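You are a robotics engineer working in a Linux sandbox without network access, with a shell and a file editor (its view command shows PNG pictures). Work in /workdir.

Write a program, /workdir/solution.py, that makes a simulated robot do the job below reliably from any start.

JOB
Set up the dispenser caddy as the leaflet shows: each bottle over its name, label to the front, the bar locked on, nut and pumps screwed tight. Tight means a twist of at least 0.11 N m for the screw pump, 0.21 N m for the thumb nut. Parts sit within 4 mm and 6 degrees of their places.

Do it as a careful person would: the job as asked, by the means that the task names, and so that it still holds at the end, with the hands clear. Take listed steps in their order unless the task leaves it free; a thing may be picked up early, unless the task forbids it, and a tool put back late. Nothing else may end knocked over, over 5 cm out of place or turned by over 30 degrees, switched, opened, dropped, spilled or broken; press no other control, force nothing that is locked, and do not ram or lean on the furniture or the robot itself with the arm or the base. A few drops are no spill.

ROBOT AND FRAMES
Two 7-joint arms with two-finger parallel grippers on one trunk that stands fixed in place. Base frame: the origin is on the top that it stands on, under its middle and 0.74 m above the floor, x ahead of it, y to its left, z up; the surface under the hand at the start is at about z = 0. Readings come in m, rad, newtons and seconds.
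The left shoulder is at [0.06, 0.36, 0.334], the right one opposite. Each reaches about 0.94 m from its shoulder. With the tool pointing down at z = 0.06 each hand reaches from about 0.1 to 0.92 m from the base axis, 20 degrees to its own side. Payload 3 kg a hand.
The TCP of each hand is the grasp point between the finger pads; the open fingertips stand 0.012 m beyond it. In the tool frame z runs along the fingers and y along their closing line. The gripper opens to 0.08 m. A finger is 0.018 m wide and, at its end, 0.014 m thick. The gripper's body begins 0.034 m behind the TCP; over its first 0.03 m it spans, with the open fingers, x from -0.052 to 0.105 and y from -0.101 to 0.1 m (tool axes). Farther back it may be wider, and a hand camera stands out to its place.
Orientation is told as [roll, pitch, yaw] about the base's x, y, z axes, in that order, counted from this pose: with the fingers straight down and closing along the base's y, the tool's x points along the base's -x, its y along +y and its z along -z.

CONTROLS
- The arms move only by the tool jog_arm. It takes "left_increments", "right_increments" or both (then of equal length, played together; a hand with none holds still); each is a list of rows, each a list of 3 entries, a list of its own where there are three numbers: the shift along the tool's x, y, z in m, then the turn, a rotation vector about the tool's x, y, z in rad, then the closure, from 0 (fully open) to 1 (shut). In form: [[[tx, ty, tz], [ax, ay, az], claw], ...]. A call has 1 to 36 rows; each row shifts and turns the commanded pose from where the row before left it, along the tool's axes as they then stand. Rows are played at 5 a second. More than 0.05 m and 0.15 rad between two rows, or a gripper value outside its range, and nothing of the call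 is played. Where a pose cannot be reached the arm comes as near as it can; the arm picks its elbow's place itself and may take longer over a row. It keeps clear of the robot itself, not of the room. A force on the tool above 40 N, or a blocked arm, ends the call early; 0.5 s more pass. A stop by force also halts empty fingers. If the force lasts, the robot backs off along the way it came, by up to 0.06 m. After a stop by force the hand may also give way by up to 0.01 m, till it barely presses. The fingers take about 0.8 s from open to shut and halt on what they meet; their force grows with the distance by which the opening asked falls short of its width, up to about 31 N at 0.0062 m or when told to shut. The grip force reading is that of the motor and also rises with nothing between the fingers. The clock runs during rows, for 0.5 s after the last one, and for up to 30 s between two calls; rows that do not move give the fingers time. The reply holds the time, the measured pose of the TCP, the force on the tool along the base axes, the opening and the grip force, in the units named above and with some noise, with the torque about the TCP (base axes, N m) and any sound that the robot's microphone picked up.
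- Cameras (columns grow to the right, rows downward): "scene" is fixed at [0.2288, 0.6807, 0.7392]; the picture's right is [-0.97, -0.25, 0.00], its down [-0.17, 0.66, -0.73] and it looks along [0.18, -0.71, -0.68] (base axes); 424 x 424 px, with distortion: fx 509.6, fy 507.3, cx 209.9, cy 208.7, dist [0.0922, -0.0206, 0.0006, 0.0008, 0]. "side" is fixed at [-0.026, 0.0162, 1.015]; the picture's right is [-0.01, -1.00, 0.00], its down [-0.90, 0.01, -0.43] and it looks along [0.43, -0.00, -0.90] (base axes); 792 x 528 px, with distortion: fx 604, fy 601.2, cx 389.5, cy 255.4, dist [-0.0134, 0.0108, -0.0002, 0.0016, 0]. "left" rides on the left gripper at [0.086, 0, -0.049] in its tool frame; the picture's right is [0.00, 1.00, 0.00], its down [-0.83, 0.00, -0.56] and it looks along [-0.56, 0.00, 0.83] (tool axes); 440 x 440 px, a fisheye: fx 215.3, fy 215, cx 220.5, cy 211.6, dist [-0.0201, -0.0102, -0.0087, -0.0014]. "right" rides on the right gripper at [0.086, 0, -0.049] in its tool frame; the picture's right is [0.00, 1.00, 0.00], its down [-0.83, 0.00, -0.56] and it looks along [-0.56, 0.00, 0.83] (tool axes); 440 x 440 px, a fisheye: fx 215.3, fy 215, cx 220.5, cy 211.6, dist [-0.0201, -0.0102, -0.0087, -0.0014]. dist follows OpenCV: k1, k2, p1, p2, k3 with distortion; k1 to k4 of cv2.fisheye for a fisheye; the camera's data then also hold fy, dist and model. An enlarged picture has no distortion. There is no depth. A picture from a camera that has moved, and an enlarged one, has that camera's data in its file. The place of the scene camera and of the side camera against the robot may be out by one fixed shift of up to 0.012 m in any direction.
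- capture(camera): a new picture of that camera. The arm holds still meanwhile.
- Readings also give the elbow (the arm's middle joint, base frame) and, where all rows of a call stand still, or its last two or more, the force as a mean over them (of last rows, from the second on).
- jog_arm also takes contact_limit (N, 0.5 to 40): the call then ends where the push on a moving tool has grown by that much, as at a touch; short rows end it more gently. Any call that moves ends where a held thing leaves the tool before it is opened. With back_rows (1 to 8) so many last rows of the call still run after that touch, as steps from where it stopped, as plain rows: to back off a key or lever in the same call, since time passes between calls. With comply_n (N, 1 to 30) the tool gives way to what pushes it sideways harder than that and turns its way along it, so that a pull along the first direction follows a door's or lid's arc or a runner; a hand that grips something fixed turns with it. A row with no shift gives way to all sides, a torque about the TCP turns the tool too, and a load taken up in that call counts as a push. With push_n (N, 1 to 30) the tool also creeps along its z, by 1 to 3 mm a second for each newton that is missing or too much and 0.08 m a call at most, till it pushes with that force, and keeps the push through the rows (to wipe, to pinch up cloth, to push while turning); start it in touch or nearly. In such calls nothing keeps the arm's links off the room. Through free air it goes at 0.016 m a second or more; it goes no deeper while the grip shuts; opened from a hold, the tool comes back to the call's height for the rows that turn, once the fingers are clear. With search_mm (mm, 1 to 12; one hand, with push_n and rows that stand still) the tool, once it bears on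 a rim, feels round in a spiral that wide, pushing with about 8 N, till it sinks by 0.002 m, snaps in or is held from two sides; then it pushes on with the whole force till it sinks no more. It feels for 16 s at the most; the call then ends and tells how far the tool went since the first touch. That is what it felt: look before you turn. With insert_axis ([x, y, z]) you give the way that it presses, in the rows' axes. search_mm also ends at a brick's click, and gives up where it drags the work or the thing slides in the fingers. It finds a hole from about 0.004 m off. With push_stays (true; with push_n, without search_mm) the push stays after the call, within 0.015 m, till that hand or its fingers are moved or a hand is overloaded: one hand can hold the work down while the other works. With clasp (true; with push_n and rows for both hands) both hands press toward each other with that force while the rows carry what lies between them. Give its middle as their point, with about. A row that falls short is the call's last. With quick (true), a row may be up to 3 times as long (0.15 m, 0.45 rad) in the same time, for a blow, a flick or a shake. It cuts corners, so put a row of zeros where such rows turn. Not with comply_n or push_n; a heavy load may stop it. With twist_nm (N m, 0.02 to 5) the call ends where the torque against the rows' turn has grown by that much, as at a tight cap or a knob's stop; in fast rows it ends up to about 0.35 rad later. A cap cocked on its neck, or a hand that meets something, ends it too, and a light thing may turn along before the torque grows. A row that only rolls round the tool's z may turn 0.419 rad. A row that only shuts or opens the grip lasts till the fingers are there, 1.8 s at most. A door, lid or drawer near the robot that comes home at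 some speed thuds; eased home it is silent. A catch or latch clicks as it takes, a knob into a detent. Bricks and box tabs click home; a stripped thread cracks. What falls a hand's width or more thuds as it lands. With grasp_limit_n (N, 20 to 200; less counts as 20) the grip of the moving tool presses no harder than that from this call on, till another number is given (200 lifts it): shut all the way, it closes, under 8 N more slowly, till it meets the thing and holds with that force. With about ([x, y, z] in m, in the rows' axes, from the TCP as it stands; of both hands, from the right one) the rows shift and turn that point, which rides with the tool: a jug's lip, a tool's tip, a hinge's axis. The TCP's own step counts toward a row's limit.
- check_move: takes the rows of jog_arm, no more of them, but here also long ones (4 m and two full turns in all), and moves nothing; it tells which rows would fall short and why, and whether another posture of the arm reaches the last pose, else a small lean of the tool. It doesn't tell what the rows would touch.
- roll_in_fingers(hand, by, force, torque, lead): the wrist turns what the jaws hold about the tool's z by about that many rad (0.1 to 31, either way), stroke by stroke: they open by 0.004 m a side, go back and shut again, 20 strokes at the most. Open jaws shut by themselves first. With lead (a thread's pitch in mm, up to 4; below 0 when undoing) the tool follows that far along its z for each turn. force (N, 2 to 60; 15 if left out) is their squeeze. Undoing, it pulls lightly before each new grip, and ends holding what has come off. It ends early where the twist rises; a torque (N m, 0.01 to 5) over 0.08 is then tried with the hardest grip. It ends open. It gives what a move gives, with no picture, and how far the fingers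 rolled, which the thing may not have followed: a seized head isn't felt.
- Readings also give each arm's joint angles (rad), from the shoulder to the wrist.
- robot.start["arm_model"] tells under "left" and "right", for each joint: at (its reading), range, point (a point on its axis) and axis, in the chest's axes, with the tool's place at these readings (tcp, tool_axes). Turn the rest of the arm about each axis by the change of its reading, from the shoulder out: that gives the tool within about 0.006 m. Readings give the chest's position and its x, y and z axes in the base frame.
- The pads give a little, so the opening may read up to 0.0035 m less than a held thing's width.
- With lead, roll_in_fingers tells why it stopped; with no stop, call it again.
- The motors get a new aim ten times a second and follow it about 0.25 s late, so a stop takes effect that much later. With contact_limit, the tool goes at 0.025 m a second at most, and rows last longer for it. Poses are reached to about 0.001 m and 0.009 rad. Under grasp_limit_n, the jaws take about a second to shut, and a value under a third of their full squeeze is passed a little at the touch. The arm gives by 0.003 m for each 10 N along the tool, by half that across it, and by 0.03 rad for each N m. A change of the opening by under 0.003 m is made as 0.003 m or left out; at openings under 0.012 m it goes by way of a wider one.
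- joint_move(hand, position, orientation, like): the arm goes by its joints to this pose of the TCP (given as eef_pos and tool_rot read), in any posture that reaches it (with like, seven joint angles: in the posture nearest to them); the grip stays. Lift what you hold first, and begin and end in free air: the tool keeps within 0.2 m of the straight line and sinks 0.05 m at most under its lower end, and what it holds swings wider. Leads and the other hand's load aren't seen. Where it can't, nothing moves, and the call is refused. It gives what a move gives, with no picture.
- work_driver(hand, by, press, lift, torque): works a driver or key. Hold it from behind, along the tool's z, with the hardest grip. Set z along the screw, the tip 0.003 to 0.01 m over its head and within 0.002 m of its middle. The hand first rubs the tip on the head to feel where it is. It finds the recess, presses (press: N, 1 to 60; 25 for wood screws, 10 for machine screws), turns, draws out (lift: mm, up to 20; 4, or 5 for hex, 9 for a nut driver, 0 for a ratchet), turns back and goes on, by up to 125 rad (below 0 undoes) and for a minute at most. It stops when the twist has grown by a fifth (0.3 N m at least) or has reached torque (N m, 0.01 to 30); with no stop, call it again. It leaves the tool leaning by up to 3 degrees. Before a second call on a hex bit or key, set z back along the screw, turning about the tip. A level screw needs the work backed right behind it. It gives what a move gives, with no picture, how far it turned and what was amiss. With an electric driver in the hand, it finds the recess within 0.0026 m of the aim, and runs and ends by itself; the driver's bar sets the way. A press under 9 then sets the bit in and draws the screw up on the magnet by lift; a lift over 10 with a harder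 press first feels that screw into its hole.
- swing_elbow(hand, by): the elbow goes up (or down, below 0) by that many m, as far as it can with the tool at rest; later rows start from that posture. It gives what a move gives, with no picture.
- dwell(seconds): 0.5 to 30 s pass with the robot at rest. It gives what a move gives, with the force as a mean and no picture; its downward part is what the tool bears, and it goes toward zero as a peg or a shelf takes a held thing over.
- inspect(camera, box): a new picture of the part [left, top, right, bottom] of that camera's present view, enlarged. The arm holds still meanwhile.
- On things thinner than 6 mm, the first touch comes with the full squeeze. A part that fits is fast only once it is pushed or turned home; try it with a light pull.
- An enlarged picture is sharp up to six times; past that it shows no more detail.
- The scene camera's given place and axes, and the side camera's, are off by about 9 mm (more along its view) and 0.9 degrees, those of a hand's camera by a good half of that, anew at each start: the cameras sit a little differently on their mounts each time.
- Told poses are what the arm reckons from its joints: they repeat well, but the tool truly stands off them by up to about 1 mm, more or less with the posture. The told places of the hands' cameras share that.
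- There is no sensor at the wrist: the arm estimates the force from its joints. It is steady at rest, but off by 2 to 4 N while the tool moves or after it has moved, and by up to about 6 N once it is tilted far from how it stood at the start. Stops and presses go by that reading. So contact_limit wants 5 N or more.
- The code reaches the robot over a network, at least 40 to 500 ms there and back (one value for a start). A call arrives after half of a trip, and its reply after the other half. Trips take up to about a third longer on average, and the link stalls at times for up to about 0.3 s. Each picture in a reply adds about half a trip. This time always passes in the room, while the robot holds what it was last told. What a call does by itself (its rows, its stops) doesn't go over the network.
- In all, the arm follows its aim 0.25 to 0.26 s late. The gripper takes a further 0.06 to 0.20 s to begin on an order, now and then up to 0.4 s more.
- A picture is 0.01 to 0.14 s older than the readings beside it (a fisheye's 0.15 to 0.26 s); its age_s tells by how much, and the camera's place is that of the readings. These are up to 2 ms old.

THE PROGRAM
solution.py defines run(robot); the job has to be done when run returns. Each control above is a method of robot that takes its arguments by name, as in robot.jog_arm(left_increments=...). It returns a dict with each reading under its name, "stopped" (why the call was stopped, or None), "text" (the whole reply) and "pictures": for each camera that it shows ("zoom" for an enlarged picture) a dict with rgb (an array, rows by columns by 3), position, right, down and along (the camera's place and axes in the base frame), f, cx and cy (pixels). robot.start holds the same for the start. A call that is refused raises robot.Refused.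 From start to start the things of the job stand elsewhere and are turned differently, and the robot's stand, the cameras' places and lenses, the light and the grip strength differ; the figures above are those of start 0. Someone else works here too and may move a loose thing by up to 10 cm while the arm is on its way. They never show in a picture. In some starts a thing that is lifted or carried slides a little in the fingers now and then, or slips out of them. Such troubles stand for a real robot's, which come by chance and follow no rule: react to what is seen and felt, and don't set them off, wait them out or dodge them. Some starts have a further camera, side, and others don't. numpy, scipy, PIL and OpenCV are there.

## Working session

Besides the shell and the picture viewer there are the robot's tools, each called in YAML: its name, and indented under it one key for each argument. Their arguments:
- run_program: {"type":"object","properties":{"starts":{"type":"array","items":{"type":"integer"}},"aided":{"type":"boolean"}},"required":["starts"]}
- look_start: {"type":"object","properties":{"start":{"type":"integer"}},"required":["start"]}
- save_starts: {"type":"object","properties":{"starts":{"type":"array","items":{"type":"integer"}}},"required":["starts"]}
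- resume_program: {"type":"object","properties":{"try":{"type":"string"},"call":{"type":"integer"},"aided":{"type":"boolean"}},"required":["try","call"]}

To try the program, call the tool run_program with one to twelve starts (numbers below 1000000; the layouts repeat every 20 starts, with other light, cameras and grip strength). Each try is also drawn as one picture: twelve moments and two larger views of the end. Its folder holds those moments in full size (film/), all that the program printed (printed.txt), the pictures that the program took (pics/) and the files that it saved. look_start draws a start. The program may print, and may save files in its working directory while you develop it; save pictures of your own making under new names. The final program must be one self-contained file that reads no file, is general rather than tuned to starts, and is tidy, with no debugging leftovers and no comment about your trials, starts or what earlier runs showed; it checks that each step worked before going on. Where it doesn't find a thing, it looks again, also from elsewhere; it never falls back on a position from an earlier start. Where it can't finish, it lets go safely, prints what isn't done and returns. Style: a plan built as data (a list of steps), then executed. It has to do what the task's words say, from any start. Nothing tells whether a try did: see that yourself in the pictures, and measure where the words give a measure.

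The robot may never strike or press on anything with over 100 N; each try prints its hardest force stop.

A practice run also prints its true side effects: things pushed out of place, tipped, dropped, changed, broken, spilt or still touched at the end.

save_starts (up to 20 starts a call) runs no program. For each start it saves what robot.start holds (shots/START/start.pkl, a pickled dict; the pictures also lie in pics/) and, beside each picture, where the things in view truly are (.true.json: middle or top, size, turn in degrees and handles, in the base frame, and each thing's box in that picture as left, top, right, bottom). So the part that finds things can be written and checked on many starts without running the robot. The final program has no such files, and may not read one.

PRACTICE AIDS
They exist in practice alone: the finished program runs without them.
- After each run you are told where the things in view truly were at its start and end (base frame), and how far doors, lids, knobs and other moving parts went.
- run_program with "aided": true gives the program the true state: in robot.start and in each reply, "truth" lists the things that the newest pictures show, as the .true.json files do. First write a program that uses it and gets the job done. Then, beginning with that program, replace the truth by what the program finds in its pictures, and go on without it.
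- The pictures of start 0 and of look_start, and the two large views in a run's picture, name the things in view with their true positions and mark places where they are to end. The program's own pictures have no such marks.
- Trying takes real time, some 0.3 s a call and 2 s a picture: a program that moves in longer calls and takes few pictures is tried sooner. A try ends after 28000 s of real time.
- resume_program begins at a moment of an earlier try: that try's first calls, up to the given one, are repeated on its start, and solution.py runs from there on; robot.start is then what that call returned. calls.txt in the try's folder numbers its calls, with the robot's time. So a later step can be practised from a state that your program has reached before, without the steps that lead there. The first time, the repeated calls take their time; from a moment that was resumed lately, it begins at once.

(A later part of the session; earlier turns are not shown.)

```bash
cd /workdir && cat dev/t19.py dev/t19b.py dev/ed.py; ls /tmp/r*.pkl; ls runs | tail -30
```

```text
"""t19.py RUN... : confirm() with the prior moved by 1-10 cm, on the overview and on the close views of the caddy"""
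import sys; sys.path.insert(0,'/workdir/dev')
import bench,t6
from bench import *
rng=np.random.default_rng(0); out=[]
for run in sys.argv[2:]:
    run='/workdir/runs/'+run; V,M=views_of(run,0,135); n0=mounts(run,M)
    for v in V[:4]: v.materials
    P=harness.Replay(run+'/calls.pkl',0); later=[v for v in V if v.i>n0][:2]
    for tag,views in (('over',V[:4]),('near',later),('one',V[5:6])):
        job=Job(P); job.scene.left,job.scene.right,job.scene.back=.7,-.6,.73; pumps=list(job.pumps); T={}
        for v in V[:4]+views: T.update({(t['name'],tuple(np.round(t['centre'][:2],1)) if t['name']=='screw pump' else 0):t for t in v.truth or []})
        for it in true_items(list(T.values())):
            tgt=(pumps.pop(0) if pumps else None) if it.name=='pump' else next(i for i in job.items if i.name==it.name or (it.name=='stand' and i is job.stand))
            if tgt: tgt.pose=it.pose
        for it in job.items:
            if it.pose is None or it is job.leaflet: continue
            true=it.pose; big=it.shape.radius>.08
            for d in (0,.015,.025,.04,.07) if big else (0,.015):
                it.pose=shifted(true,(d or .001)*compass(heading(true[:3,0])+rng.choice([0,0,.3,1.57])+HALF*rng.integers(2)))
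                ev=evidence_on(it,views,job.scene); f=ev.follow(it.pose,[0.3*RESTING,RESTING]); r=ev.rate(it.pose); area=sum(w.tally(it.shape,it.pose)[2] for w in ev.windows)
                out.append((tag,it.name,d,separation(true,f.pose)[0],f.support,f.match,f.outline,r.support,area*1e4,f.present,f.good))
            it.pose=true
pickle.dump(out,open(sys.argv[1],'wb'))
import pickle,numpy as np
R=pickle.load(open('/tmp/r1.pkl','rb'))+pickle.load(open('/tmp/r2.pkl','rb'))
for tag in('over','near'):
  for name in('caddy','pump stand','bar','bottle','pump','nut'):
    S=[r for r in R if r[0]==tag and r[1].endswith(name) and r[8]>0.3]
    ok=[r for r in S if r[3]<.005]; bad=[r for r in S if r[3]>=.005]
    q=lambda L,i:np.percentile([r[i] for r in L],[0,15,50,85,100]).round(2) if L else None
    print(tag,name,'ok',len(ok),'notgood',sum(not r[10] for r in ok),'o',q(ok,6),'s',q(ok,4),'A',q(ok,8))
    acc=[r for r in bad if r[9] or r[7]>-.1]
    print('     bad',len(bad),'accepted',len(acc),'present',sum(r[9] for r in acc),'good',sum(r[10] for r in acc),'o',q(acc,6),'s',q(acc,4),'A',q(acc,8))
class Ed:
    def __init__(s,name): s.p='/workdir/'+(name if '/' in name else __import__('glob').glob(f'/workdir/src/{name}_*.py')[0][9:]); s.s=open(s.p).read()
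    def __call__(s,a,b):
        assert a in s.s,'NOT FOUND: '+a; s.s=s.s.replace(a,b); s.save()
    def between(s,a,b,new):
        i=s.s.index(a); k=s.s.index(b,i) if b else len(s.s); s.s=s.s[:i]+new+s.s[k:]; s.save()
    def save(s): open(s.p,'w').write(s.s)
/tmp/r1.pkl
/tmp/r2.pkl
030_start1
030_start17
030_start19
030_start4
030_start7
031_start0
031_start14
031_start17
031_start19
031_start4
031_start8
032_start4
033_start4
034_start14
035_start10
036_start20
036_start25
036_start26
036_start31
036_start32
036_start34
036_start35
036_start36
037_start25
038_start25
039_start25
040_start25
041_start25
042_start25
043_start25
```

```bash
cd /workdir && cat src/a_geom.py src/b_models.py
```

```text
"""Set up the dispenser caddy: bottles, locking bar, thumb nut and pumps.

The hand cameras find each thing by its coloured silhouette and then place it by its edges.
The job is a list of steps (PLAN, at the end); every step is checked before the next begins.
Lengths are in metres, angles in radians, poses are 4 x 4 matrices.
"""
import heapq
import itertools
from dataclasses import dataclass, field, replace
from functools import cached_property, lru_cache, partial

import cv2
import numpy as np
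from scipy.ndimage import gaussian_filter1d
from scipy.optimize import least_squares
from scipy.spatial import ConvexHull
from scipy.spatial.transform import Rotation

# ------------------------------------------------------------------- poses

X, Y, Z = np.eye(3)
TURN = 2 * np.pi
HALF, QUARTER = TURN / 2, TURN / 4
DOWN = np.diag([-1.0, 1.0, -1.0])


def rotation(vector):
    return cv2.Rodrigues(np.array(vector, float))[0]


def rotation_vector(matrix):
    return Rotation.from_matrix(matrix).as_rotvec()


def frame(position=(0, 0, 0), axes=None):
    pose = np.eye(4)
    pose[:3, 3] = position
    if axes is not None:
        pose[:3, :3] = axes
    return pose


def spin(vector):
    return frame(axes=rotation(vector))


def standing(position, yaw):
    return frame(position, rotation(yaw * Z))


def inverse(pose):
    return frame(-pose[:3, :3].T @ pose[:3, 3], pose[:3, :3].T)


def apply(pose, points):
    return np.asarray(points, float) @ pose[:3, :3].T + pose[:3, 3]


def shifted(pose, offset):
    return frame(pose[:3, 3] + offset, pose[:3, :3])


def nudged(pose, step, pivot):
    """The pose turned by step[3:] about a pivot and shifted by step[:3], in base axes."""
    turn = rotation(step[3:])
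    return frame(pivot + turn @ (pose[:3, 3] - pivot) + step[:3], turn @ pose[:3, :3])


def step_between(a, b, pivot):
    """The step that nudges pose a into pose b."""
    change = b @ inverse(a)
    return np.r_[apply(change, pivot) - pivot, rotation_vector(change[:3, :3])]


def separation(a, b):
    """Distance and angle between two poses."""
    step = step_between(a, b, a[:3, 3])
    return np.linalg.norm(step[:3]), np.linalg.norm(step[3:])


def between(a, b, length, angle):
    """Poses on the straight way from a (left out) to b, at most this length and angle apart."""
    step = step_between(a, b, a[:3, 3])
    count = int(max(np.linalg.norm(step[:3]) / length, np.linalg.norm(step[3:]) / angle)) + 1
    return [nudged(a, step * (i + 1) / count, a[:3, 3]) for i in range(count)]


def along_path(poses, length, angle):
    return [pose for a, b in zip(poses, poses[1:]) for pose in between(a, b, length, angle)]


def wrap(angle):
    return (angle + HALF) % TURN - HALF


def heading(vector):
    return np.arctan2(vector[1], vector[0])


def compass(angle):
    return np.array([np.cos(angle), np.sin(angle), 0.0])


def angles(count):
    return np.arange(count) * TURN / count


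def tilt_of(pose):
    return np.arccos(np.clip(pose[2, 2], -1, 1))


def turn_onto(a, b):
    """The shortest rotation vector that takes one direction to another."""
    axis = np.cross(a, b)
    return unit(axis) * np.arctan2(np.linalg.norm(axis), a @ b)


def unit(vector):
    return vector / (np.linalg.norm(vector, axis=-1, keepdims=True) + 1e-12)


# ------------------------------------------------------------------ shapes


def edge_samples(a, b, one_face, other_face):
    """Rows of point, direction and the normals of the two faces, about every 3 mm of an edge."""
    count = int(np.linalg.norm(b - a) / 0.003 + 0.6) or 1
    share = (np.arange(count)[:, None] + 0.5) / count
    return np.hstack([a + share * (b - a), np.tile(np.r_[unit(b - a), one_face, other_face], (count, 1))])


class Solid:
    """A convex body: the hull of some corners."""

    def __init__(self, corners, colour=None):
        self.corners, self.colour = np.array(corners, float), colour
        self.hull = ConvexHull(self.corners)
        planes = np.unique(self.hull.equations.round(6) + 0.0, axis=0)
        self.normals, self.offsets = planes[:, :3], planes[:, 3]
        self.middle = self.corners.mean(0)
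        self.radius = np.linalg.norm(self.corners - self.middle, axis=1).max()

    def moved(self, pose):
        return Solid(apply(pose, self.corners), self.colour)

    def distance(self, points):
        """At most the true distance of each point; below zero inside."""
        return (self.normals @ points.T + self.offsets[:, None]).max(0)

    def entry(self, eye, rays, margin):
        """How far each unit ray runs until it enters the body, grown by a margin."""
        depth = np.full(len(rays), np.inf)
        towards = self.middle - eye
        near = np.flatnonzero(towards @ towards - (rays @ towards) ** 2 < (self.radius + 2 * abs(margin)) ** 2)
        rate = rays[near] @ self.normals.T + 1e-12
        crossing = (margin - self.normals @ eye - self.offsets) / rate
        enter = np.where(rate < 0, crossing, -np.inf).max(1)
        leave = np.where(rate > 0, crossing, np.inf).min(1)
        depth[near] = np.where((enter < leave) & (enter > 0), enter, np.inf)
        return depth

    def edges(self):
        normals = self.hull.equations[:, :3]
        for face, (corners, neighbours) in enumerate(zip(self.hull.simplices, self.hull.neighbors)):
            for k, other in enumerate(neighbours):
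                if other > face and normals[face] @ normals[other] < 0.9999:
                    yield edge_samples(*self.corners[np.delete(corners, k)], normals[face], normals[other])

    def skin(self, spacing):
        points = []
        for triangle in self.corners[self.hull.simplices]:
            count = int(np.linalg.norm(triangle - triangle[[1, 2, 0]], axis=1).max() / spacing) + 1
            i, j = np.triu_indices(count + 1)
            points.append(np.c_[i, j - i, count - j] / count @ triangle)
        points = np.vstack([self.corners] + points)
        return points[np.unique((points / spacing).round(), axis=0, return_index=True)[1]]


def box(xs, ys, zs, colour=None, bevel=0.0):
    """A cuboid; each extent is a pair, or a single number for a half width."""
    low, high = np.array([extent if np.ndim(extent) else (-extent, extent) for extent in (xs, ys, zs)]).T
    signs = np.array(list(itertools.product((-1, 1), repeat=3)))
    corners = [(low + high) / 2 + signs * ((high - low) / 2 - bevel * (1 - axis)) for axis in np.eye(3)]
    return Solid(np.unique(np.vstack(corners), axis=0), colour)


def ring(radius, z, x=0.0, sides=24):
    return np.array([(x, 0, z) + radius * compass(angle) for angle in angles(sides)])


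def lathe(profile, colour=None, x=0.0, sides=24):
    """A round body about an upright axis, from pairs of radius and height."""
    return Solid(np.vstack([ring(radius, z, x, sides) for radius, z in profile]), colour)


def rod(radius, bottom, top, colour=None, x=0.0, sides=24):
    return lathe([(radius, bottom), (radius, top)], colour, x, sides)


class Shape:
    """Solids, the rims of their openings (corners and facing, along z) and holes that one can see through.

    A turned shape looks the same from all round its z.
    """

    def __init__(self, solids, rims=(), holes=(), spacing=0.004, turned=False):
        self.solids, self.rims, self.holes, self.spacing, self.turned = solids, rims, holes, spacing, turned
        self.corners = np.vstack([solid.corners for solid in self.solids])
        self.low, self.high = self.corners.min(0), self.corners.max(0)
        self.middle = (self.low + self.high) / 2 * Z
        self.radius = np.linalg.norm(self.corners - self.middle, axis=1).max()
        self.colours = list(dict.fromkeys(solid.colour for solid in self.solids))

    def joined(self, other, pose):
        """This shape with another fixed to it; what ends up deep inside is left out."""
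        solids = [solid.moved(pose) for solid in other.solids]
        rims = [(apply(pose, corners), pose[:3, :3] @ facing) for corners, facing in other.rims]
        return Shape(self.solids + [s for s in solids if self.distance(s.middle[None]) > -0.015], [*self.rims, *rims])

    @cached_property
    def skin(self):
        points = np.vstack([solid.skin(self.spacing) for solid in self.solids])
        for corners, facing in self.rims:
            points = points[Solid(np.vstack([corners + 0.001 * facing, corners - 0.01 * facing])).distance(points) > 0]
        return points

    @cached_property
    def edge_table(self):
        rims = [edge_samples(corners[i - 1], corners[i], facing, 0 * Z)
                for corners, facing in self.rims for i in range(len(corners))]
        return np.vstack(rims + [edge for solid in self.solids for edge in solid.edges()])

    def distance(self, points):
        return np.min([solid.distance(points) for solid in self.solids], 0)

    def entry(self, eye, rays, margin):
        return np.min([solid.entry(eye, rays, margin) for solid in self.solids], 0)

    def edges(self, eye):
        """Points and directions of the edges that an eye sees, and which of them are outlines."""
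        points, along, one_face, other_face = np.split(self.edge_table, 4, axis=1)
        one, other = [np.sum((eye - points) * face, 1) > 0 for face in (one_face, other_face)]
        outline = one != other
        index = np.flatnonzero(outline | one & (np.sum(one_face * other_face, 1) < 0.85))
        depth = np.linalg.norm(points[index] - eye, axis=1)
        index = index[self.entry(eye, unit(points[index] - eye), -0.0002) > depth]
        return points[index], along[index], outline[index]


@dataclass(eq=False)
class Thing:
    shape: Shape
    pose: np.ndarray = None

    @property
    def middle(self):
        return apply(self.pose, self.shape.middle)

    @property
    def corners(self):
        return apply(self.pose, self.shape.corners)

    def entry(self, eye, rays, margin):
        return self.shape.entry(apply(inverse(self.pose), eye), rays @ self.pose[:3, :3], margin)


def lowest(shape, pose):
    return apply(pose, shape.corners)[:, 2].min()


def unhidden(eye, points, things, margin=-0.0003):
    rays, depth = unit(points - eye), np.linalg.norm(points - eye, axis=1)
    seen = np.ones(len(points), bool)
    for thing in things:
        seen[seen] = thing.entry(eye, rays[seen], margin) > depth[seen]
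    return seen


# ------------------------------------------------------------------ models
# Each thing stands on its own z = 0; x runs along the caddy towards the post, -y is the front.

POCKETS = {'shampoo': -0.096, 'conditioner': -0.026, 'body wash': 0.044}
POST = 0.112
POCKET_FLOOR, CADDY_TOP, POST_TOP, BAR_TOP, STUD_TOP = 0.008, 0.024, 0.098, 0.104, 0.118
BAR_MIDDLE = 0.003
NUT_LOOSE, NUT_PITCH = 0.111, 0.00125
COLLAR_TIGHT, COLLAR_LOOSE, COLLAR_PITCH = 0.108, 0.114, 0.003
TUBE, TUBE_WIDTH = 0.078, 0.005
STAND_HOLES, STAND_TOP = (-0.065, 0.0, 0.065), 0.094
LABEL = (-0.017, 0.017), (0.029, 0.066)
BOTTLE_HALF = 0.023
REST_TOP = 0.012
PUMP_ROLL = 1.17
FINGER_ROOM = 0.011
SHOULDERS = {'left': np.array([0.06, 0.36, 0.334]), 'right': np.array([0.06, -0.36, 0.334])}
CAMERA, CAMERA_SLANT = np.array([0.086, 0, -0.049]), 0.597


def square(half, z, x):
    return np.array([(x + i * half, j * half, z) for i, j in ((-1, -1), (1, -1), (1, 1), (-1, 1))])


def caddy_shape():
    stud = lathe([(0.0039, POST_TOP), (0.0039, STUD_TOP - 0.001), (0.003, STUD_TOP)], 'brass', POST, 16)
    return Shape([box(0.13, 0.034, (0, CADDY_TOP), 'dark'), rod(0.008, CADDY_TOP, POST_TOP, 'brass', POST), stud],
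                 [(square(0.0245, CADDY_TOP, x), Z) for x in POCKETS.values()])


def bottle_shape(colour):
    """The upright faces of a white bottle take on the colour of the table: they count as pale."""
    return Shape([box(BOTTLE_HALF, BOTTLE_HALF, (0, 0.090), 'pale' if colour == 'white' else colour, 0.0015),
                  lathe([(0.011, 0.090), (0.0114, 0.110), (0.0103, 0.112)], colour)], [(ring(0.0088, 0.112), Z)])


def bar_shape():
    holes = [(0.013, x - BAR_MIDDLE) for x in POCKETS.values()] + [(0.0048, POST - BAR_MIDDLE)]
    return Shape([box(0.123, 0.019, (0, 0.006), 'brass')],
                 [(ring(radius, z, x), facing) for radius, x in holes for z, facing in ((0, -Z), (0.006, Z))],
                 [ring(radius - 0.001, 0.003, x) for radius, x in holes])


def nut_shape():
    wheel = lathe([(0.014, 0.007), (0.0148, 0.008), (0.0148, 0.020), (0.014, 0.021)], 'brass')
    return Shape([wheel, rod(0.009, 0, 0.007, 'brass')], [(ring(0.0045, 0), -Z)], turned=True)


def pump_shape():
    """Its z = 0 is the underside of the collar."""
    head = lathe([(0.0085, 0.029), (0.0091, 0.030), (0.0091, 0.0395), (0.0082, 0.041)], 'brass')
    spout = [apply(frame((0, -y, z), rotation((QUARTER + slant) * X)), ring(0.003, 0, sides=12))
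             for y, z, slant in ((0.008, 0.0357, 0), (0.0247, 0.0357, 0), (0.0271, 0.0349, 0.63), (0.0291, 0.031, 1.26))]
    return Shape([rod(0.0146, 0, 0.0187, 'brass'), rod(0.004, 0.0187, 0.029, 'brass', sides=12), head,
                  Solid(np.vstack(spout[:2]), 'brass'), Solid(np.vstack(spout[1:]), 'brass'),
                  rod(TUBE_WIDTH / 2, -TUBE, 0, 'white', sides=12)], spacing=0.003)


def stand_shape():
    walls = [box(xs, 0.024, (0.008, 0.086), 'wood') for xs in ((-0.095, -0.086), (0.086, 0.095))]
    return Shape([box(0.095, 0.045, (0, 0.008), 'wood'), box(0.095, 0.024, (0.086, STAND_TOP), 'wood')] + walls,
                 [(ring(0.004, STAND_TOP, x, 12), Z) for x in STAND_HOLES])


def rest_shape():
    ends = [box(xs, 0.026, (0, 0.012), 'wood') for xs in ((-0.0745, -0.0665), (0.0665, 0.0745))]
    return Shape([box(0.0665, 0.004, (0, 0.012), 'wood')] + ends)


def leaflet_shape():
    outline = ((-0.096, 0), (0.089, 0.265), (0.096, 0))
    return Shape([Solid([(x, y, z) for x in (-0.21, 0.21) for y, z in outline], 'print')], spacing=0.01)


@lru_cache(None)
def hand_shape(millimetres):
    """The gripper at an opening, in the tool's frame."""
    solids = [box(0.021, 0.101, (-0.055, -0.034)), box(0.032, 0.103, (-0.108, -0.048)),
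              box((-0.052, -0.03), 0.03, (-0.092, -0.046)), box((0.074, 0.106), 0.015, (-0.078, -0.04)),
              box((0.03, 0.09), 0.009, (-0.13, -0.066)), rod(0.052, -0.26, -0.105, sides=12)]
    for side in (-1, 1):
        def slab(half, inner, outer, z):
            return [(x, side * (millimetres / 2000 + y), z) for x in (-half, half) for y in (inner, outer)]
        solids += [Solid(slab(0.009, 0, 0.014, 0.012) + slab(0.009, 0, 0.015, -0.007)),
                   Solid(slab(0.0095, 0.007, 0.016, -0.004) + slab(0.0105, 0.017, 0.032, -0.022)),
                   Solid(slab(0.0105, 0.011, 0.032, -0.022) + slab(0.0105, 0.011, 0.034, -0.036))]
    return Shape(solids)


def hand_at(pose, opening):
    return Thing(hand_shape(round(opening * 1000)), pose)


def limb(a, b, radius):
    return Thing(Shape([rod(radius, 0, np.linalg.norm(b - a), sides=8)]), frame(a, rotation(turn_onto(Z, b - a))))


def robot_body():
    """The feet of both arms and the mast between them."""
    foot = Shape([rod(0.07, 0, 0.42, sides=12), box((-0.155, 0.04), 0.095, (0, 0.11))], spacing=0.012)
    mast = Shape([rod(0.055, 0, 0.04, sides=12), box((-0.04, 0.045), 0.035, (0, 0.7))], spacing=0.008)
    return [Thing(foot, frame(shoulder * (1, 1, 0))) for shoulder in SHOULDERS.values()] + [Thing(mast, frame())]


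@dataclass
class Grip:
    """A point of a part at which the fingers can close on it."""
    spot: np.ndarray
    width: float
    sides: int      # from how many ways round its z they can come; with none they pinch it from end to end

    @property
    def round(self):
        return self.sides > 4


@dataclass(eq=False)
class Item(Thing):
    """A thing on the table, with what is known about finding and handling it."""
    name: str = ''
    rests: tuple = (frame(),)   # the poses in which it rests, but for their place and yaw
    twins: tuple = ()           # changes of its pose that are hard to tell from afar
    same: tuple = (frame(),)    # changes of its pose that leave its shape as it is
    grips: tuple = ()           # the best first
    goals: tuple = ()           # the places in which it is to end
    tries: list = field(default_factory=list)   # the arms and poses with which it has been reached for

    @property
    def sides(self):
        return self.grips[0].sides if self.grips else 0

    @property
    def spot(self):
        return self.grips[0].spot if self.grips else self.shape.middle

    def grip(self, grasp):
        """The grip that goes with a grasp, a pose of the hand in the part's frame."""
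        pads, endwise = apply(grasp, 0.003 * Z), abs(grasp[2, 1]) > 0.7
        return min(self.grips, key=lambda grip: np.linalg.norm(pads - grip.spot) + (endwise == bool(grip.sides)))

    def width(self, grasp):
        return self.grip(grasp).width

    def opening(self, grasp):
        return self.width(grasp) + FINGER_ROOM

    def drift(self, pose):
        """How far its parts are from where another pose has them."""
        return np.linalg.norm(apply(pose, self.shape.corners) - self.corners, axis=1).max()

    def tried(self, arm, hand):
        return sum(other is arm and np.dot(separation(pose, hand), (1, 0.1)) < 0.04 for other, pose in self.tries)


def lying(shape, roll=0.0, slope=0.0):
    """The pose of a shape on the table, its z along -y."""
    pose = spin((QUARTER - slope) * X) @ spin(roll * Z)
    return shifted(pose, -lowest(shape, pose) * Z)


def overturned(shape):
    return frame(shape.high[2] * Z, rotation(HALF * X))


def make_bottle(name, colour):
    shape = bottle_shape(colour)
    return Item(shape, name=name + ' bottle', rests=(frame(), lying(shape)), same=[spin(a * Z) for a in angles(4)],
                grips=[Grip(z * Z, 2 * BOTTLE_HALF, 4) for z in (0.085, 0.07, 0.045, 0.02)] + [Grip(0.103 * Z, 0.0228, 12)])


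def make_bar():
    shape = bar_shape()
    return Item(shape, name='bar', rests=(frame(), frame(REST_TOP * Z)), same=(frame(), overturned(shape)),
                twins=[frame(z * Z) @ spin(a * Z) for z in (0, -REST_TOP, REST_TOP) for a in (0, HALF)][1:],
                grips=[Grip(np.array([x, 0, 0.004]), 0.038, 2) for x in (0.006, -0.064, 0.075)])


def make_nut():
    shape = nut_shape()
    rests = frame(), overturned(shape), lying(shape), lying(shape, slope=-TURN / 24), lying(shape, slope=0.63)
    return Item(shape, name='nut', rests=rests, same=[spin(a * Z) for a in angles(12)],
                grips=[Grip(z * Z, 0.03, 12) for z in (0.0145, 0.0075)])


def make_pump():
    shape = pump_shape()
    grips = [Grip(z * Z, 0.0295 if z > 0 else TUBE_WIDTH, 12) for z in (0.016, 0.01, -0.03, -0.05, -0.068)]
    return Item(shape, name='pump', rests=[lying(shape, roll) for roll in (-PUMP_ROLL, PUMP_ROLL)],
                twins=[spin(a * Z) for a in angles(8)[1:]], grips=grips + [Grip(0.0205 * Z, 0.041, 0)])
```

```bash
cd /workdir && cat src/c_vision.py; cd dev; OMP_NUM_THREADS=1 python3 t19b.py
```

```text
# ---------------------------------------------------------------- pictures

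# Each material is a line through colours: red and blue against green, and brightness,
# all as logarithms and counted from the colour of the table.
PALETTE = {
    'table': [(0.01, -0.02, -0.8), (0, 0, -0.2), (-0.01, 0.015, 0.25)],
    'dark': [(-0.03, 0.10, -1.9), (-0.045, 0.13, -0.6)],
    'white': [(-0.04, 0.07, -0.3), (-0.06, 0.10, 0.1), (-0.09, 0.16, 0.45)],
    'green': [(-0.2, -0.1, -0.9), (-0.5, -0.1, -1.2), (-0.3, 0.04, -0.55), (-0.19, 0.15, 0.0)],
    'brown': [(0.3, -0.2, -1.9), (0.42, -0.45, -1.2), (0.27, -0.15, -0.75), (0.18, 0.02, -0.5), (0.04, 0.14, -0.05)],
    'wood': [(0.11, -0.08, -0.1), (0.17, -0.22, -0.55), (0.16, -0.27, -1.1)],
    'brass': [(0.16, -0.62, -0.9), (0.08, -0.42, -0.3), (0.03, -0.33, 0.35), (-0.1, -0.15, 0.6), (-0.12, 0.15, 0.85)],
}
COLOUR_SPREAD = np.array([0.035, 0.045, 0.2], np.float32)
TABLE_POINTS = np.array([(x, y, 0) for x in np.arange(0.12, 0.5, 0.008) for y in np.arange(-0.52, 0.62, 0.008)])


def classify(colours):
    """For each material, how likely each colour belongs to it."""
    colours, distances = colours / COLOUR_SPREAD, []
    for line in PALETTE.values():
        line, pieces = np.array(line, np.float32) / COLOUR_SPREAD, []
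        for a, b in zip(line, line[1:]):
            share = np.clip((colours - a) @ (b - a) / ((b - a) @ (b - a)), 0, 1)
            pieces.append(np.linalg.norm(colours - a - share[..., None] * (b - a), axis=-1))
        distances.append(np.min(pieces, 0))
    odds = np.exp(-2 * (distances - np.min(distances, 0)))
    likely = dict(zip(PALETTE, odds / odds.sum(0)))
    likely['brown'] = likely['brown'] + 0.8 * likely['wood']
    likely['pale'] = likely['white'] + 0.87 * likely['table']
    likely['print'] = 1 - likely['table']
    return likely


def sample(image, pixels):
    pixels = pixels.astype(np.float32)
    return cv2.remap(image, pixels[..., 0], pixels[..., 1], cv2.INTER_LINEAR, borderMode=cv2.BORDER_REPLICATE)


class Camera:
    """How a hand's camera truly sits against its told pose, and the colours that it has shown for the table."""

    def __init__(self):
        self.error, self.table = np.eye(4), []


class View:
    """A picture with its camera. Screens are parts of the robot in its way; detail is an enlarged part of it."""

    def __init__(self, picture, camera, screens):
        self.rgb = np.asarray(picture['rgb'], np.float32)
        axes = np.c_[picture['right'], picture['down'], picture['along']]
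        self.told = frame(picture['position'], Rotation.from_matrix(axes).as_matrix())
        self.focal = np.array([picture['f'], picture.get('fy', picture['f'])], float)
        self.centre = np.array([picture['cx'], picture['cy']], float)
        self.size = np.array(self.rgb.shape[1::-1])
        self.fisheye = picture['dist'] if picture.get('model') == 'fisheye' else None
        self.camera, self.screens, self.detail = camera, screens, None

    @property
    def pose(self):
        return self.told @ self.camera.error

    @property
    def eye(self):
        return self.pose[:3, 3]

    @cached_property
    def smooth(self):
        return cv2.GaussianBlur(np.log(self.rgb + 30), (0, 0), 0.7)

    @cached_property
    def materials(self):
        logs = np.log(cv2.GaussianBlur(self.rgb, (0, 0), 0.7) + 6)
        colours = np.dstack([logs[..., 0] - logs[..., 1], logs[..., 2] - logs[..., 1], logs.mean(2)])
        points = TABLE_POINTS[self.sees(TABLE_POINTS)]
        if len(points) > 500:
            table = sample(colours, self.project(points)[None])[0]
            alike = np.abs(table[:, :2] - np.median(table[:, :2], 0)).sum(1)
            self.camera.table.append(np.median(table[alike <= np.median(alike)], 0))
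        return classify(colours - np.median(self.camera.table, 0))

    def pixels(self, local):
        """Pixels of points in the camera's frame."""
        off = np.hypot(local[..., 0], local[..., 1]) + 1e-12
        if self.fisheye is None:
            bent = off / np.maximum(local[..., 2], 1e-4)
        else:
            angle = np.minimum(np.arctan2(off, local[..., 2]), 1.3)
            bent = angle * (1 + sum(k * angle ** (2 * i + 2) for i, k in enumerate(self.fisheye)))
        return self.centre + self.focal * local[..., :2] * (bent / off)[..., None]

    def project(self, points):
        return self.pixels(apply(inverse(self.pose), points))

    def shows(self, pixels):
        inside = ((pixels >= 3) & (pixels <= self.size - 4)).all(-1)
        if self.fisheye is not None:
            inside &= np.linalg.norm(pixels - self.centre, axis=-1) < self.size[0] / 2 - 5
        return inside

    def sees(self, points, things=()):
        """Which points are in the picture and behind neither these things nor the robot."""
        return (self.shows(self.project(points)) & unhidden(self.eye, points, things)
                & unhidden(self.eye, points, self.screens, 0.001))


# ------------------------------------------------------------- silhouettes


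class Window:
    """A small pinhole picture of a ball of space: what each pixel gains if a new thing explains it.

    A pixel gains 1 where it has the new thing's colour and nothing known accounts for that, and
    loses 1 where it shows the table or a known thing that the new thing would have to hide.
    """

    def __init__(self, view, scene, colours, centre=None, radius=np.inf, size=112):
        axes, half = view.pose[:3, :3], 1.55
        distance = 0.4 if centre is None else np.linalg.norm(centre - view.eye)
        if distance > 1.3 * radius:
            forward = unit(centre - view.eye)
            right = unit(np.cross(axes[:, 1], forward))
            axes, half = np.c_[right, np.cross(forward, right), forward], radius / np.sqrt(distance ** 2 - radius ** 2)
        self.pose, self.size, self.focal = frame(view.eye, axes), size, size / 2 / half
        line = (np.arange(size) - (size - 1) / 2) / self.focal
        local = unit(np.dstack(np.meshgrid(line, line) + (np.ones((size, size)),)))
        self.rays = local @ axes.T
        pixels = view.pixels(self.rays @ view.pose[:3, :3])
        seen = {name: sample(image, pixels) for name, image in view.materials.items()}
        explained, self.depth = self.explain(seen, scene, view.screens)
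        inside = np.clip((view.size[0] / 2 - 5 - np.linalg.norm(pixels - view.centre, axis=-1)) / 25, 0, 1)
        inside[[0, -1]] = inside[:, [0, -1]] = 0
        self.seen = np.dstack([seen[colour] for colour in colours])
        self.fresh = (self.seen - explained[..., None]) * inside[..., None]
        self.area = local[..., 2] ** 3 * 0.3 * distance / self.focal ** 2 * inside
        self.limit = np.where(self.fresh > 0, np.inf, self.depth[..., None])

    def explain(self, seen, scene, screens):
        """How well the known scene accounts for each pixel, and the depth of the thing that does."""
        eye, rays = self.pose[:3, 3], self.rays.reshape(-1, 3)
        ground = eye - rays * eye[2] / np.minimum(rays[:, 2:], -1e-3)
        explained = np.where(scene.on_table(ground), seen['table'].ravel(), 1.0)
        depth = np.full(len(rays), np.inf)
        for thing in scene.things + screens:
            own_eye, own_rays = apply(inverse(thing.pose), eye), rays @ thing.pose[:3, :3]
            for solid in thing.shape.solids:
                entry = solid.entry(own_eye, own_rays, 0.001 if solid.colour else 0.002)
                hit = entry < np.inf
                fits = seen[solid.colour].ravel()[hit] if solid.colour not in (None, 'print') else 1.0
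                explained[hit] = np.maximum(explained[hit], fits)
                depth[hit] = np.minimum(depth[hit], entry[hit])
        return explained.reshape(self.size, -1), depth.reshape(self.size, -1)

    def project(self, points):
        local = apply(inverse(self.pose), points)
        return (self.size - 1) / 2 + self.focal * local[..., :2] / np.maximum(local[..., 2:], 0.004)

    def paint(self, shape, pose):
        """The shape's silhouette: rows, columns and layers of colour, and the depth at each."""
        eye, patches = apply(inverse(pose), self.pose[:3, 3]), []
        for depth, solid in sorted(((np.linalg.norm(s.middle - eye), s) for s in shape.solids), key=lambda r: -r[0]):
            depth += 0.5 * solid.radius
            patches.append((solid.corners, (depth, shape.colours.index(solid.colour))))
            if solid.colour == 'pale':
                heights = solid.corners @ pose[2, :3]
                patches.append((solid.corners[heights > heights.max() - 0.006], (depth, shape.colours.index('white'))))
        patches += [(hole, (0, 0)) for hole in shape.holes]
        pixels = (3 * self.project(apply(pose, np.vstack([patch[0] for patch in patches])))).round().astype(np.int32)
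        fine, first = np.zeros((3 * self.size, 3 * self.size, 2), np.float32), 0
        for corners, paint in patches:
            cv2.fillConvexPoly(fine, cv2.convexHull(pixels[first:first + len(corners)]), paint)
            first += len(corners)
        canvas = fine[::3, ::3]
        rows, columns = np.nonzero(canvas[..., 0] > 0)
        depths, layers = canvas[rows, columns].T
        return (rows, columns, layers.astype(int)), depths

    def tally(self, shape, pose):
        """Over the part of a silhouette that is not hidden: the gain, the area of the right colour, the whole area."""
        spot, depths = self.paint(shape, pose)
        area = self.area[spot[:2]] * (depths < self.limit[spot])
        return area @ self.fresh[spot], area @ self.seen[spot], area.sum()


def seeds(shape, rests, views, scene, count=20000):
    """Promising poses: ways to rest (any way at all, if none are given) laid on pixels of the shape's colour."""
    random = np.random.default_rng(0)
    marks = [(point, shape.colours.index(solid.colour)) for solid in shape.solids for point in solid.skin(shape.spacing)]
    points, layers = map(np.array, zip(*[marks[i] for i in random.permutation(len(marks))[:48]]))
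    windows = [Window(view, scene, shape.colours, size=400) for view in views]
    spots = [window.rays[(window.fresh[..., 0] > 0.5) & (window.rays[..., 2] < -0.2)] for window in windows]
    spots = np.vstack([np.c_[rays, np.tile(view.eye, (len(rays), 1))] for rays, view in zip(spots, views)])
    if not len(spots):
        return []
    weight = -spots[:, 2] ** 3
    rays, eyes = np.split(spots[random.choice(len(spots), count, p=weight / weight.sum())], 2, axis=1)
    anchors = random.choice(points[layers == 0], count)
    if rests:
        ways = np.array(rests)[random.integers(len(rests), size=count)]
        axes = Rotation.from_rotvec(random.uniform(0, TURN, (count, 1)) * Z).as_matrix() @ ways[:, :3, :3]
        anchors = np.einsum('nij,nj->ni', axes, anchors)
        heights = anchors[:, 2] + ways[:, 2, 3]
    else:
        axes = Rotation.from_quat(random.normal(size=(count, 4))).as_matrix()
        anchors = np.einsum('nij,nj->ni', axes, anchors)
        heights = random.uniform(0, 0.14, count)
    origins = eyes + rays * ((heights - eyes[:, 2]) / rays[:, 2])[:, None] - anchors
    placed = np.einsum('nij,kj->nki', axes, points) + origins[:, None]
    score = np.where(scene.on_table(origins) & (placed[..., 2].min(1) > -0.004), 0.0, -np.inf)
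    for window in windows:
        pixels = np.clip(window.project(placed).round().astype(int), 0, window.size - 1)
        spot = pixels[..., 1], pixels[..., 0], layers
        shown = np.linalg.norm(placed - window.pose[:3, 3], axis=2) + 0.01 < window.limit[spot]
        score += (window.fresh[spot] * shown).mean(1)
    chosen = []
    for i in np.argsort(-score)[:600]:
        if score[i] > 0 and all(np.abs(placed[i] - placed[k]).max() > 0.006 + 0.15 * shape.radius for k in chosen):
            chosen.append(i)
    return [frame(origins[i], axes[i]) for i in chosen[:40]]


# ------------------------------------------------------------------- edges

MODEL_ERROR = 0.0003


def visible_edges(view, thing, scene):
    """The edges that a view shows: pixels, normals, which are outlines, and how a step of the thing moves them."""
    points, along, outline = thing.shape.edges(apply(inverse(thing.pose), view.eye))
    points, along = apply(thing.pose, points), along @ thing.pose[:3, :3].T
    keep = view.sees(points, scene.things) & (np.abs(np.sum(unit(points - view.eye) * along, 1)) < 0.96)
    points, pixels = points[keep], view.project(points[keep])
    normals = unit(view.project(points + 1e-4 * along[keep]) - pixels)[:, ::-1] * [-1, 1]
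    slope = np.array([np.sum((view.project(points + 1e-6 * axis) - pixels) * normals, 1) for axis in np.eye(3)]).T / 1e-6
    return pixels, normals, outline[keep], np.c_[slope, np.cross(points - thing.middle, slope)]


def edges_across(view, pixels, normals, reach):
    """For each half pixel along the normals: its offset, and the contrast where there is an edge."""
    offsets = np.arange(-reach - 1, reach + 1.25, 0.5)
    line = pixels[:, None] + offsets[None, :, None] * normals[:, None]
    tangents = (normals[:, ::-1] * [1, -1])[:, None]
    profile = np.mean([sample(view.smooth, line + k * tangents) for k in (-2, -1, 0, 1, 2)], 0)
    contrast = np.linalg.norm(profile[:, 2:] - profile[:, :-2], axis=2)
    before, here, after = contrast[:, :-2], contrast[:, 1:-1], contrast[:, 2:]
    exact = offsets[2:-2] + 0.25 * np.clip((after - before) / np.maximum(2 * here - before - after, 1e-6), -1, 1)
    return exact, np.where((here >= before) & (here > after), here, 0)


def clarity(contrast):
    return np.clip((contrast - 0.015) / 0.06, 0, 1)


def swivelled(thing, view, scene, turns):
    """A thing's pose after the one of some turns about its z that puts the most of its outline on edges."""
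    def votes(turn):
        pixels, normals, outline, _ = visible_edges(view, Thing(thing.shape, thing.pose @ spin(turn * Z)), scene)
        offsets, contrast = edges_across(view, pixels[outline], normals[outline], 3)
        return np.sum((clarity(contrast) * np.exp(-0.5 * (offsets / 1.5) ** 2)).max(1) - 0.35) - 18 * abs(turn)

    return thing.pose @ spin(max(turns, key=votes) * Z)


def scan_edges(thing, views, scene, freedom):
    """Move a thing within its freedom to where the most of its outline lies near edges."""
    scans, reach = [], 40
    for view in views:
        pixels, normals, outline, jacobian = visible_edges(view, thing, scene)
        chosen = np.flatnonzero(outline)[::1 + outline.sum() // 150]
        if len(chosen) > 2:
            edges = clarity(edges_across(view, pixels[chosen], normals[chosen], reach)[1])
            scans.append((edges.astype(np.float32), jacobian[chosen] @ freedom))
    random, best = np.random.default_rng(0), np.zeros((1, 6))
    for scale in (0.7, 0.4, 0.25, 0.15, 0.08) if scans else ():
        trials = np.vstack([best, best[random.integers(len(best), size=500)] + scale * random.normal(size=(500, 6))])
        trials, hits = trials * freedom.any(0), []
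        for edges, jacobian in scans:
            spread = 1.2 + 0.5 * scale * np.median(np.linalg.norm(jacobian, axis=1))
            nearness = np.exp(-0.5 * (np.arange(-int(3 * spread), int(3 * spread) + 1) / spread) ** 2)
            near = np.minimum(cv2.filter2D(edges, -1, nearness[None], borderType=cv2.BORDER_CONSTANT), 1)
            near[:, [0, -1]] = 0
            columns = np.clip(2 * (trials @ jacobian.T + reach) + 0.5, 0, 4 * reach).astype(int)
            hits.append(near[np.arange(len(near)), columns])
        best = trials[np.argsort(0.03 * np.sum(trials ** 2, 1) - np.hstack(hits).mean(1))[:30]]
    thing.pose = nudged(thing.pose, freedom @ best[0], thing.middle)


def fit_edges(thing, views, scene, freedom):
    """Move a thing within its freedom onto the edges in the views.

    Returns the share of its outline that was found, and the information on its six coordinates.
    """
    start, views = thing.pose, views + [view.detail for view in views if view.detail]
    scan_edges(thing, views, scene, freedom)
    for reach, crease_weight in ((3, 0), (2.5, 0.3), (2, 0.3), (2, 0.3)):
        information, pull, found = np.zeros((6, 6)), np.zeros(6), [np.zeros(3)]
        for view in views:
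            pixels, normals, outline, jacobian = visible_edges(view, thing, scene)
            if len(pixels) > 2:
                variance = 5 * (1 + np.sum((MODEL_ERROR * jacobian[:, :3]) ** 2, 1))
                offsets, contrast = edges_across(view, pixels, normals, reach)
                merit = contrast / (contrast + 0.1) * np.exp(-0.7 * (offsets / reach) ** 2)
                likeliest = np.arange(len(pixels)), merit.argmax(1)
                offset, clear = offsets[likeliest], clarity(contrast[likeliest])
                weight = clear * np.where(outline, 1, crease_weight) / (1 + (2 * offset / reach) ** 2) ** 2 / variance
                information += jacobian.T @ (jacobian * weight[:, None])
                pull += jacobian.T @ (weight * offset)
                found.append((clear * np.exp(-0.5 * (offset / 1.2) ** 2))[outline])
        drift = np.linalg.pinv(freedom) @ step_between(start, thing.pose, apply(start, thing.shape.middle))
        step = freedom @ np.linalg.solve(freedom.T @ information @ freedom + np.eye(6), freedom.T @ pull - drift)
        thing.pose = nudged(thing.pose, step, thing.middle)
    return np.concatenate(found).mean(), information


over caddy ok 27 notgood 0 o [0.79 0.79 0.88 0.88 0.89] s [0.48 0.52 0.6  0.61 0.62] A [358.84 361.59 364.86 368.47 375.49]
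     bad 13 accepted 12 present 12 good 2 o [0.39 0.51 0.54 0.57 0.64] s [0.06 0.23 0.3  0.41 0.53] A [305.07 355.24 361.95 368.03 379.63]
over pump stand ok 27 notgood 0 o [0.63 0.77 0.81 0.83 0.85] s [0.82 0.83 0.85 0.89 0.91] A [270.93 283.11 316.93 340.19 356.85]
     bad 13 accepted 12 present 11 good 6 o [0.19 0.42 0.51 0.65 0.68] s [0.11 0.39 0.47 0.77 0.84] A [265.86 279.35 323.51 345.92 362.21]
over bar ok 26 notgood 0 o [0.77 0.79 0.88 0.91 0.91] s [0.88 0.9  0.92 0.95 0.95] A [155.67 159.96 162.43 165.23 167.22]
     bad 14 accepted 10 present 10 good 6 o [0.45 0.5  0.56 0.61 0.64] s [0.33 0.38 0.55 0.63 0.66] A [154.44 157.41 160.46 163.57 167.31]
over bottle ok 48 notgood 4 o [0.55 0.69 0.75 0.81 0.87] s [0.38 0.49 0.6  0.73 0.78] A [64.71 70.64 85.14 90.15 97.36]
     bad 0 accepted 0 present 0 good 0 o None s None A None
over pump ok 26 notgood 0 o [0.63 0.64 0.72 0.75 0.78] s [0.6  0.62 0.67 0.71 0.76] A [19.01 21.21 23.21 25.18 27.02]
     bad 0 accepted 0 present 0 good 0 o None s None A None
over nut ok 16 notgood 0 o [0.7  0.8  0.82 0.84 0.85] s [0.64 0.65 0.71 0.75 0.77] A [14.26 14.88 16.85 17.68 17.97]
     bad 0 accepted 0 present 0 good 0 o None s None A None
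near caddy ok 19 notgood 9 o [0.79 0.8  0.82 0.85 0.88] s [0.09 0.19 0.34 0.48 0.51] A [ 62.32  82.39  96.14 161.71 166.96]
     bad 21 accepted 13 present 13 good 3 o [0.45 0.56 0.6  0.66 0.8 ] s [-0.1   0.02  0.12  0.37  0.38] A [ 39.88  75.46  85.78 112.49 164.4 ]
near pump stand ok 9 notgood 0 o [0.76 0.79 0.83 0.86 0.92] s [0.03 0.68 0.74 0.8  0.85] A [ 0.36 15.32 41.6  47.98 49.53]
     bad 31 accepted 31 present 31 good 29 o [0.4  0.63 0.78 0.84 0.88] s [0.02 0.35 0.69 0.78 0.84] A [ 0.32 12.77 38.69 52.68 74.64]
near bar ok 14 notgood 4 o [0.74 0.75 0.79 0.81 0.83] s [0.35 0.41 0.65 0.75 0.77] A [13.32 14.11 36.4  73.26 77.41]
     bad 26 accepted 24 present 23 good 5 o [0.47 0.58 0.65 0.8  0.83] s [0.1  0.19 0.45 0.57 0.63] A [ 4.16 11.39 26.63 31.56 93.34]
near bottle ok 47 notgood 0 o [0.64 0.7  0.74 0.79 0.84] s [0.46 0.58 0.76 0.84 0.87] A [ 45.33  61.81  81.6  114.63 127.37]
     bad 1 accepted 1 present 0 good 0 o [0.32 0.32 0.32 0.32 0.32] s [0.16 0.16 0.16 0.16 0.16] A [118.76 118.76 118.76 118.76 118.76]
near pump ok 10 notgood 10 o [0.6  0.61 0.66 0.71 0.73] s [-0.67 -0.59 -0.44 -0.32 -0.3 ] A [2.01 2.27 3.32 4.14 4.36]
     bad 14 accepted 9 present 9 good 0 o [0.55 0.58 0.68 0.73 0.79] s [-0.55 -0.44 -0.35 -0.2  -0.18] A [1.73 2.02 3.89 4.37 4.56]
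near nut ok 7 notgood 7 o [0.65 0.7  0.78 0.81 0.83] s [0.12 0.14 0.3  0.35 0.36] A [2.14 2.35 5.35 5.58 5.65]
     bad 9 accepted 9 present 9 good 0 o [0.78 0.81 0.84 0.86 0.87] s [0.29 0.31 0.34 0.39 0.39] A [2.11 2.38 2.56 4.78 5.51]
```

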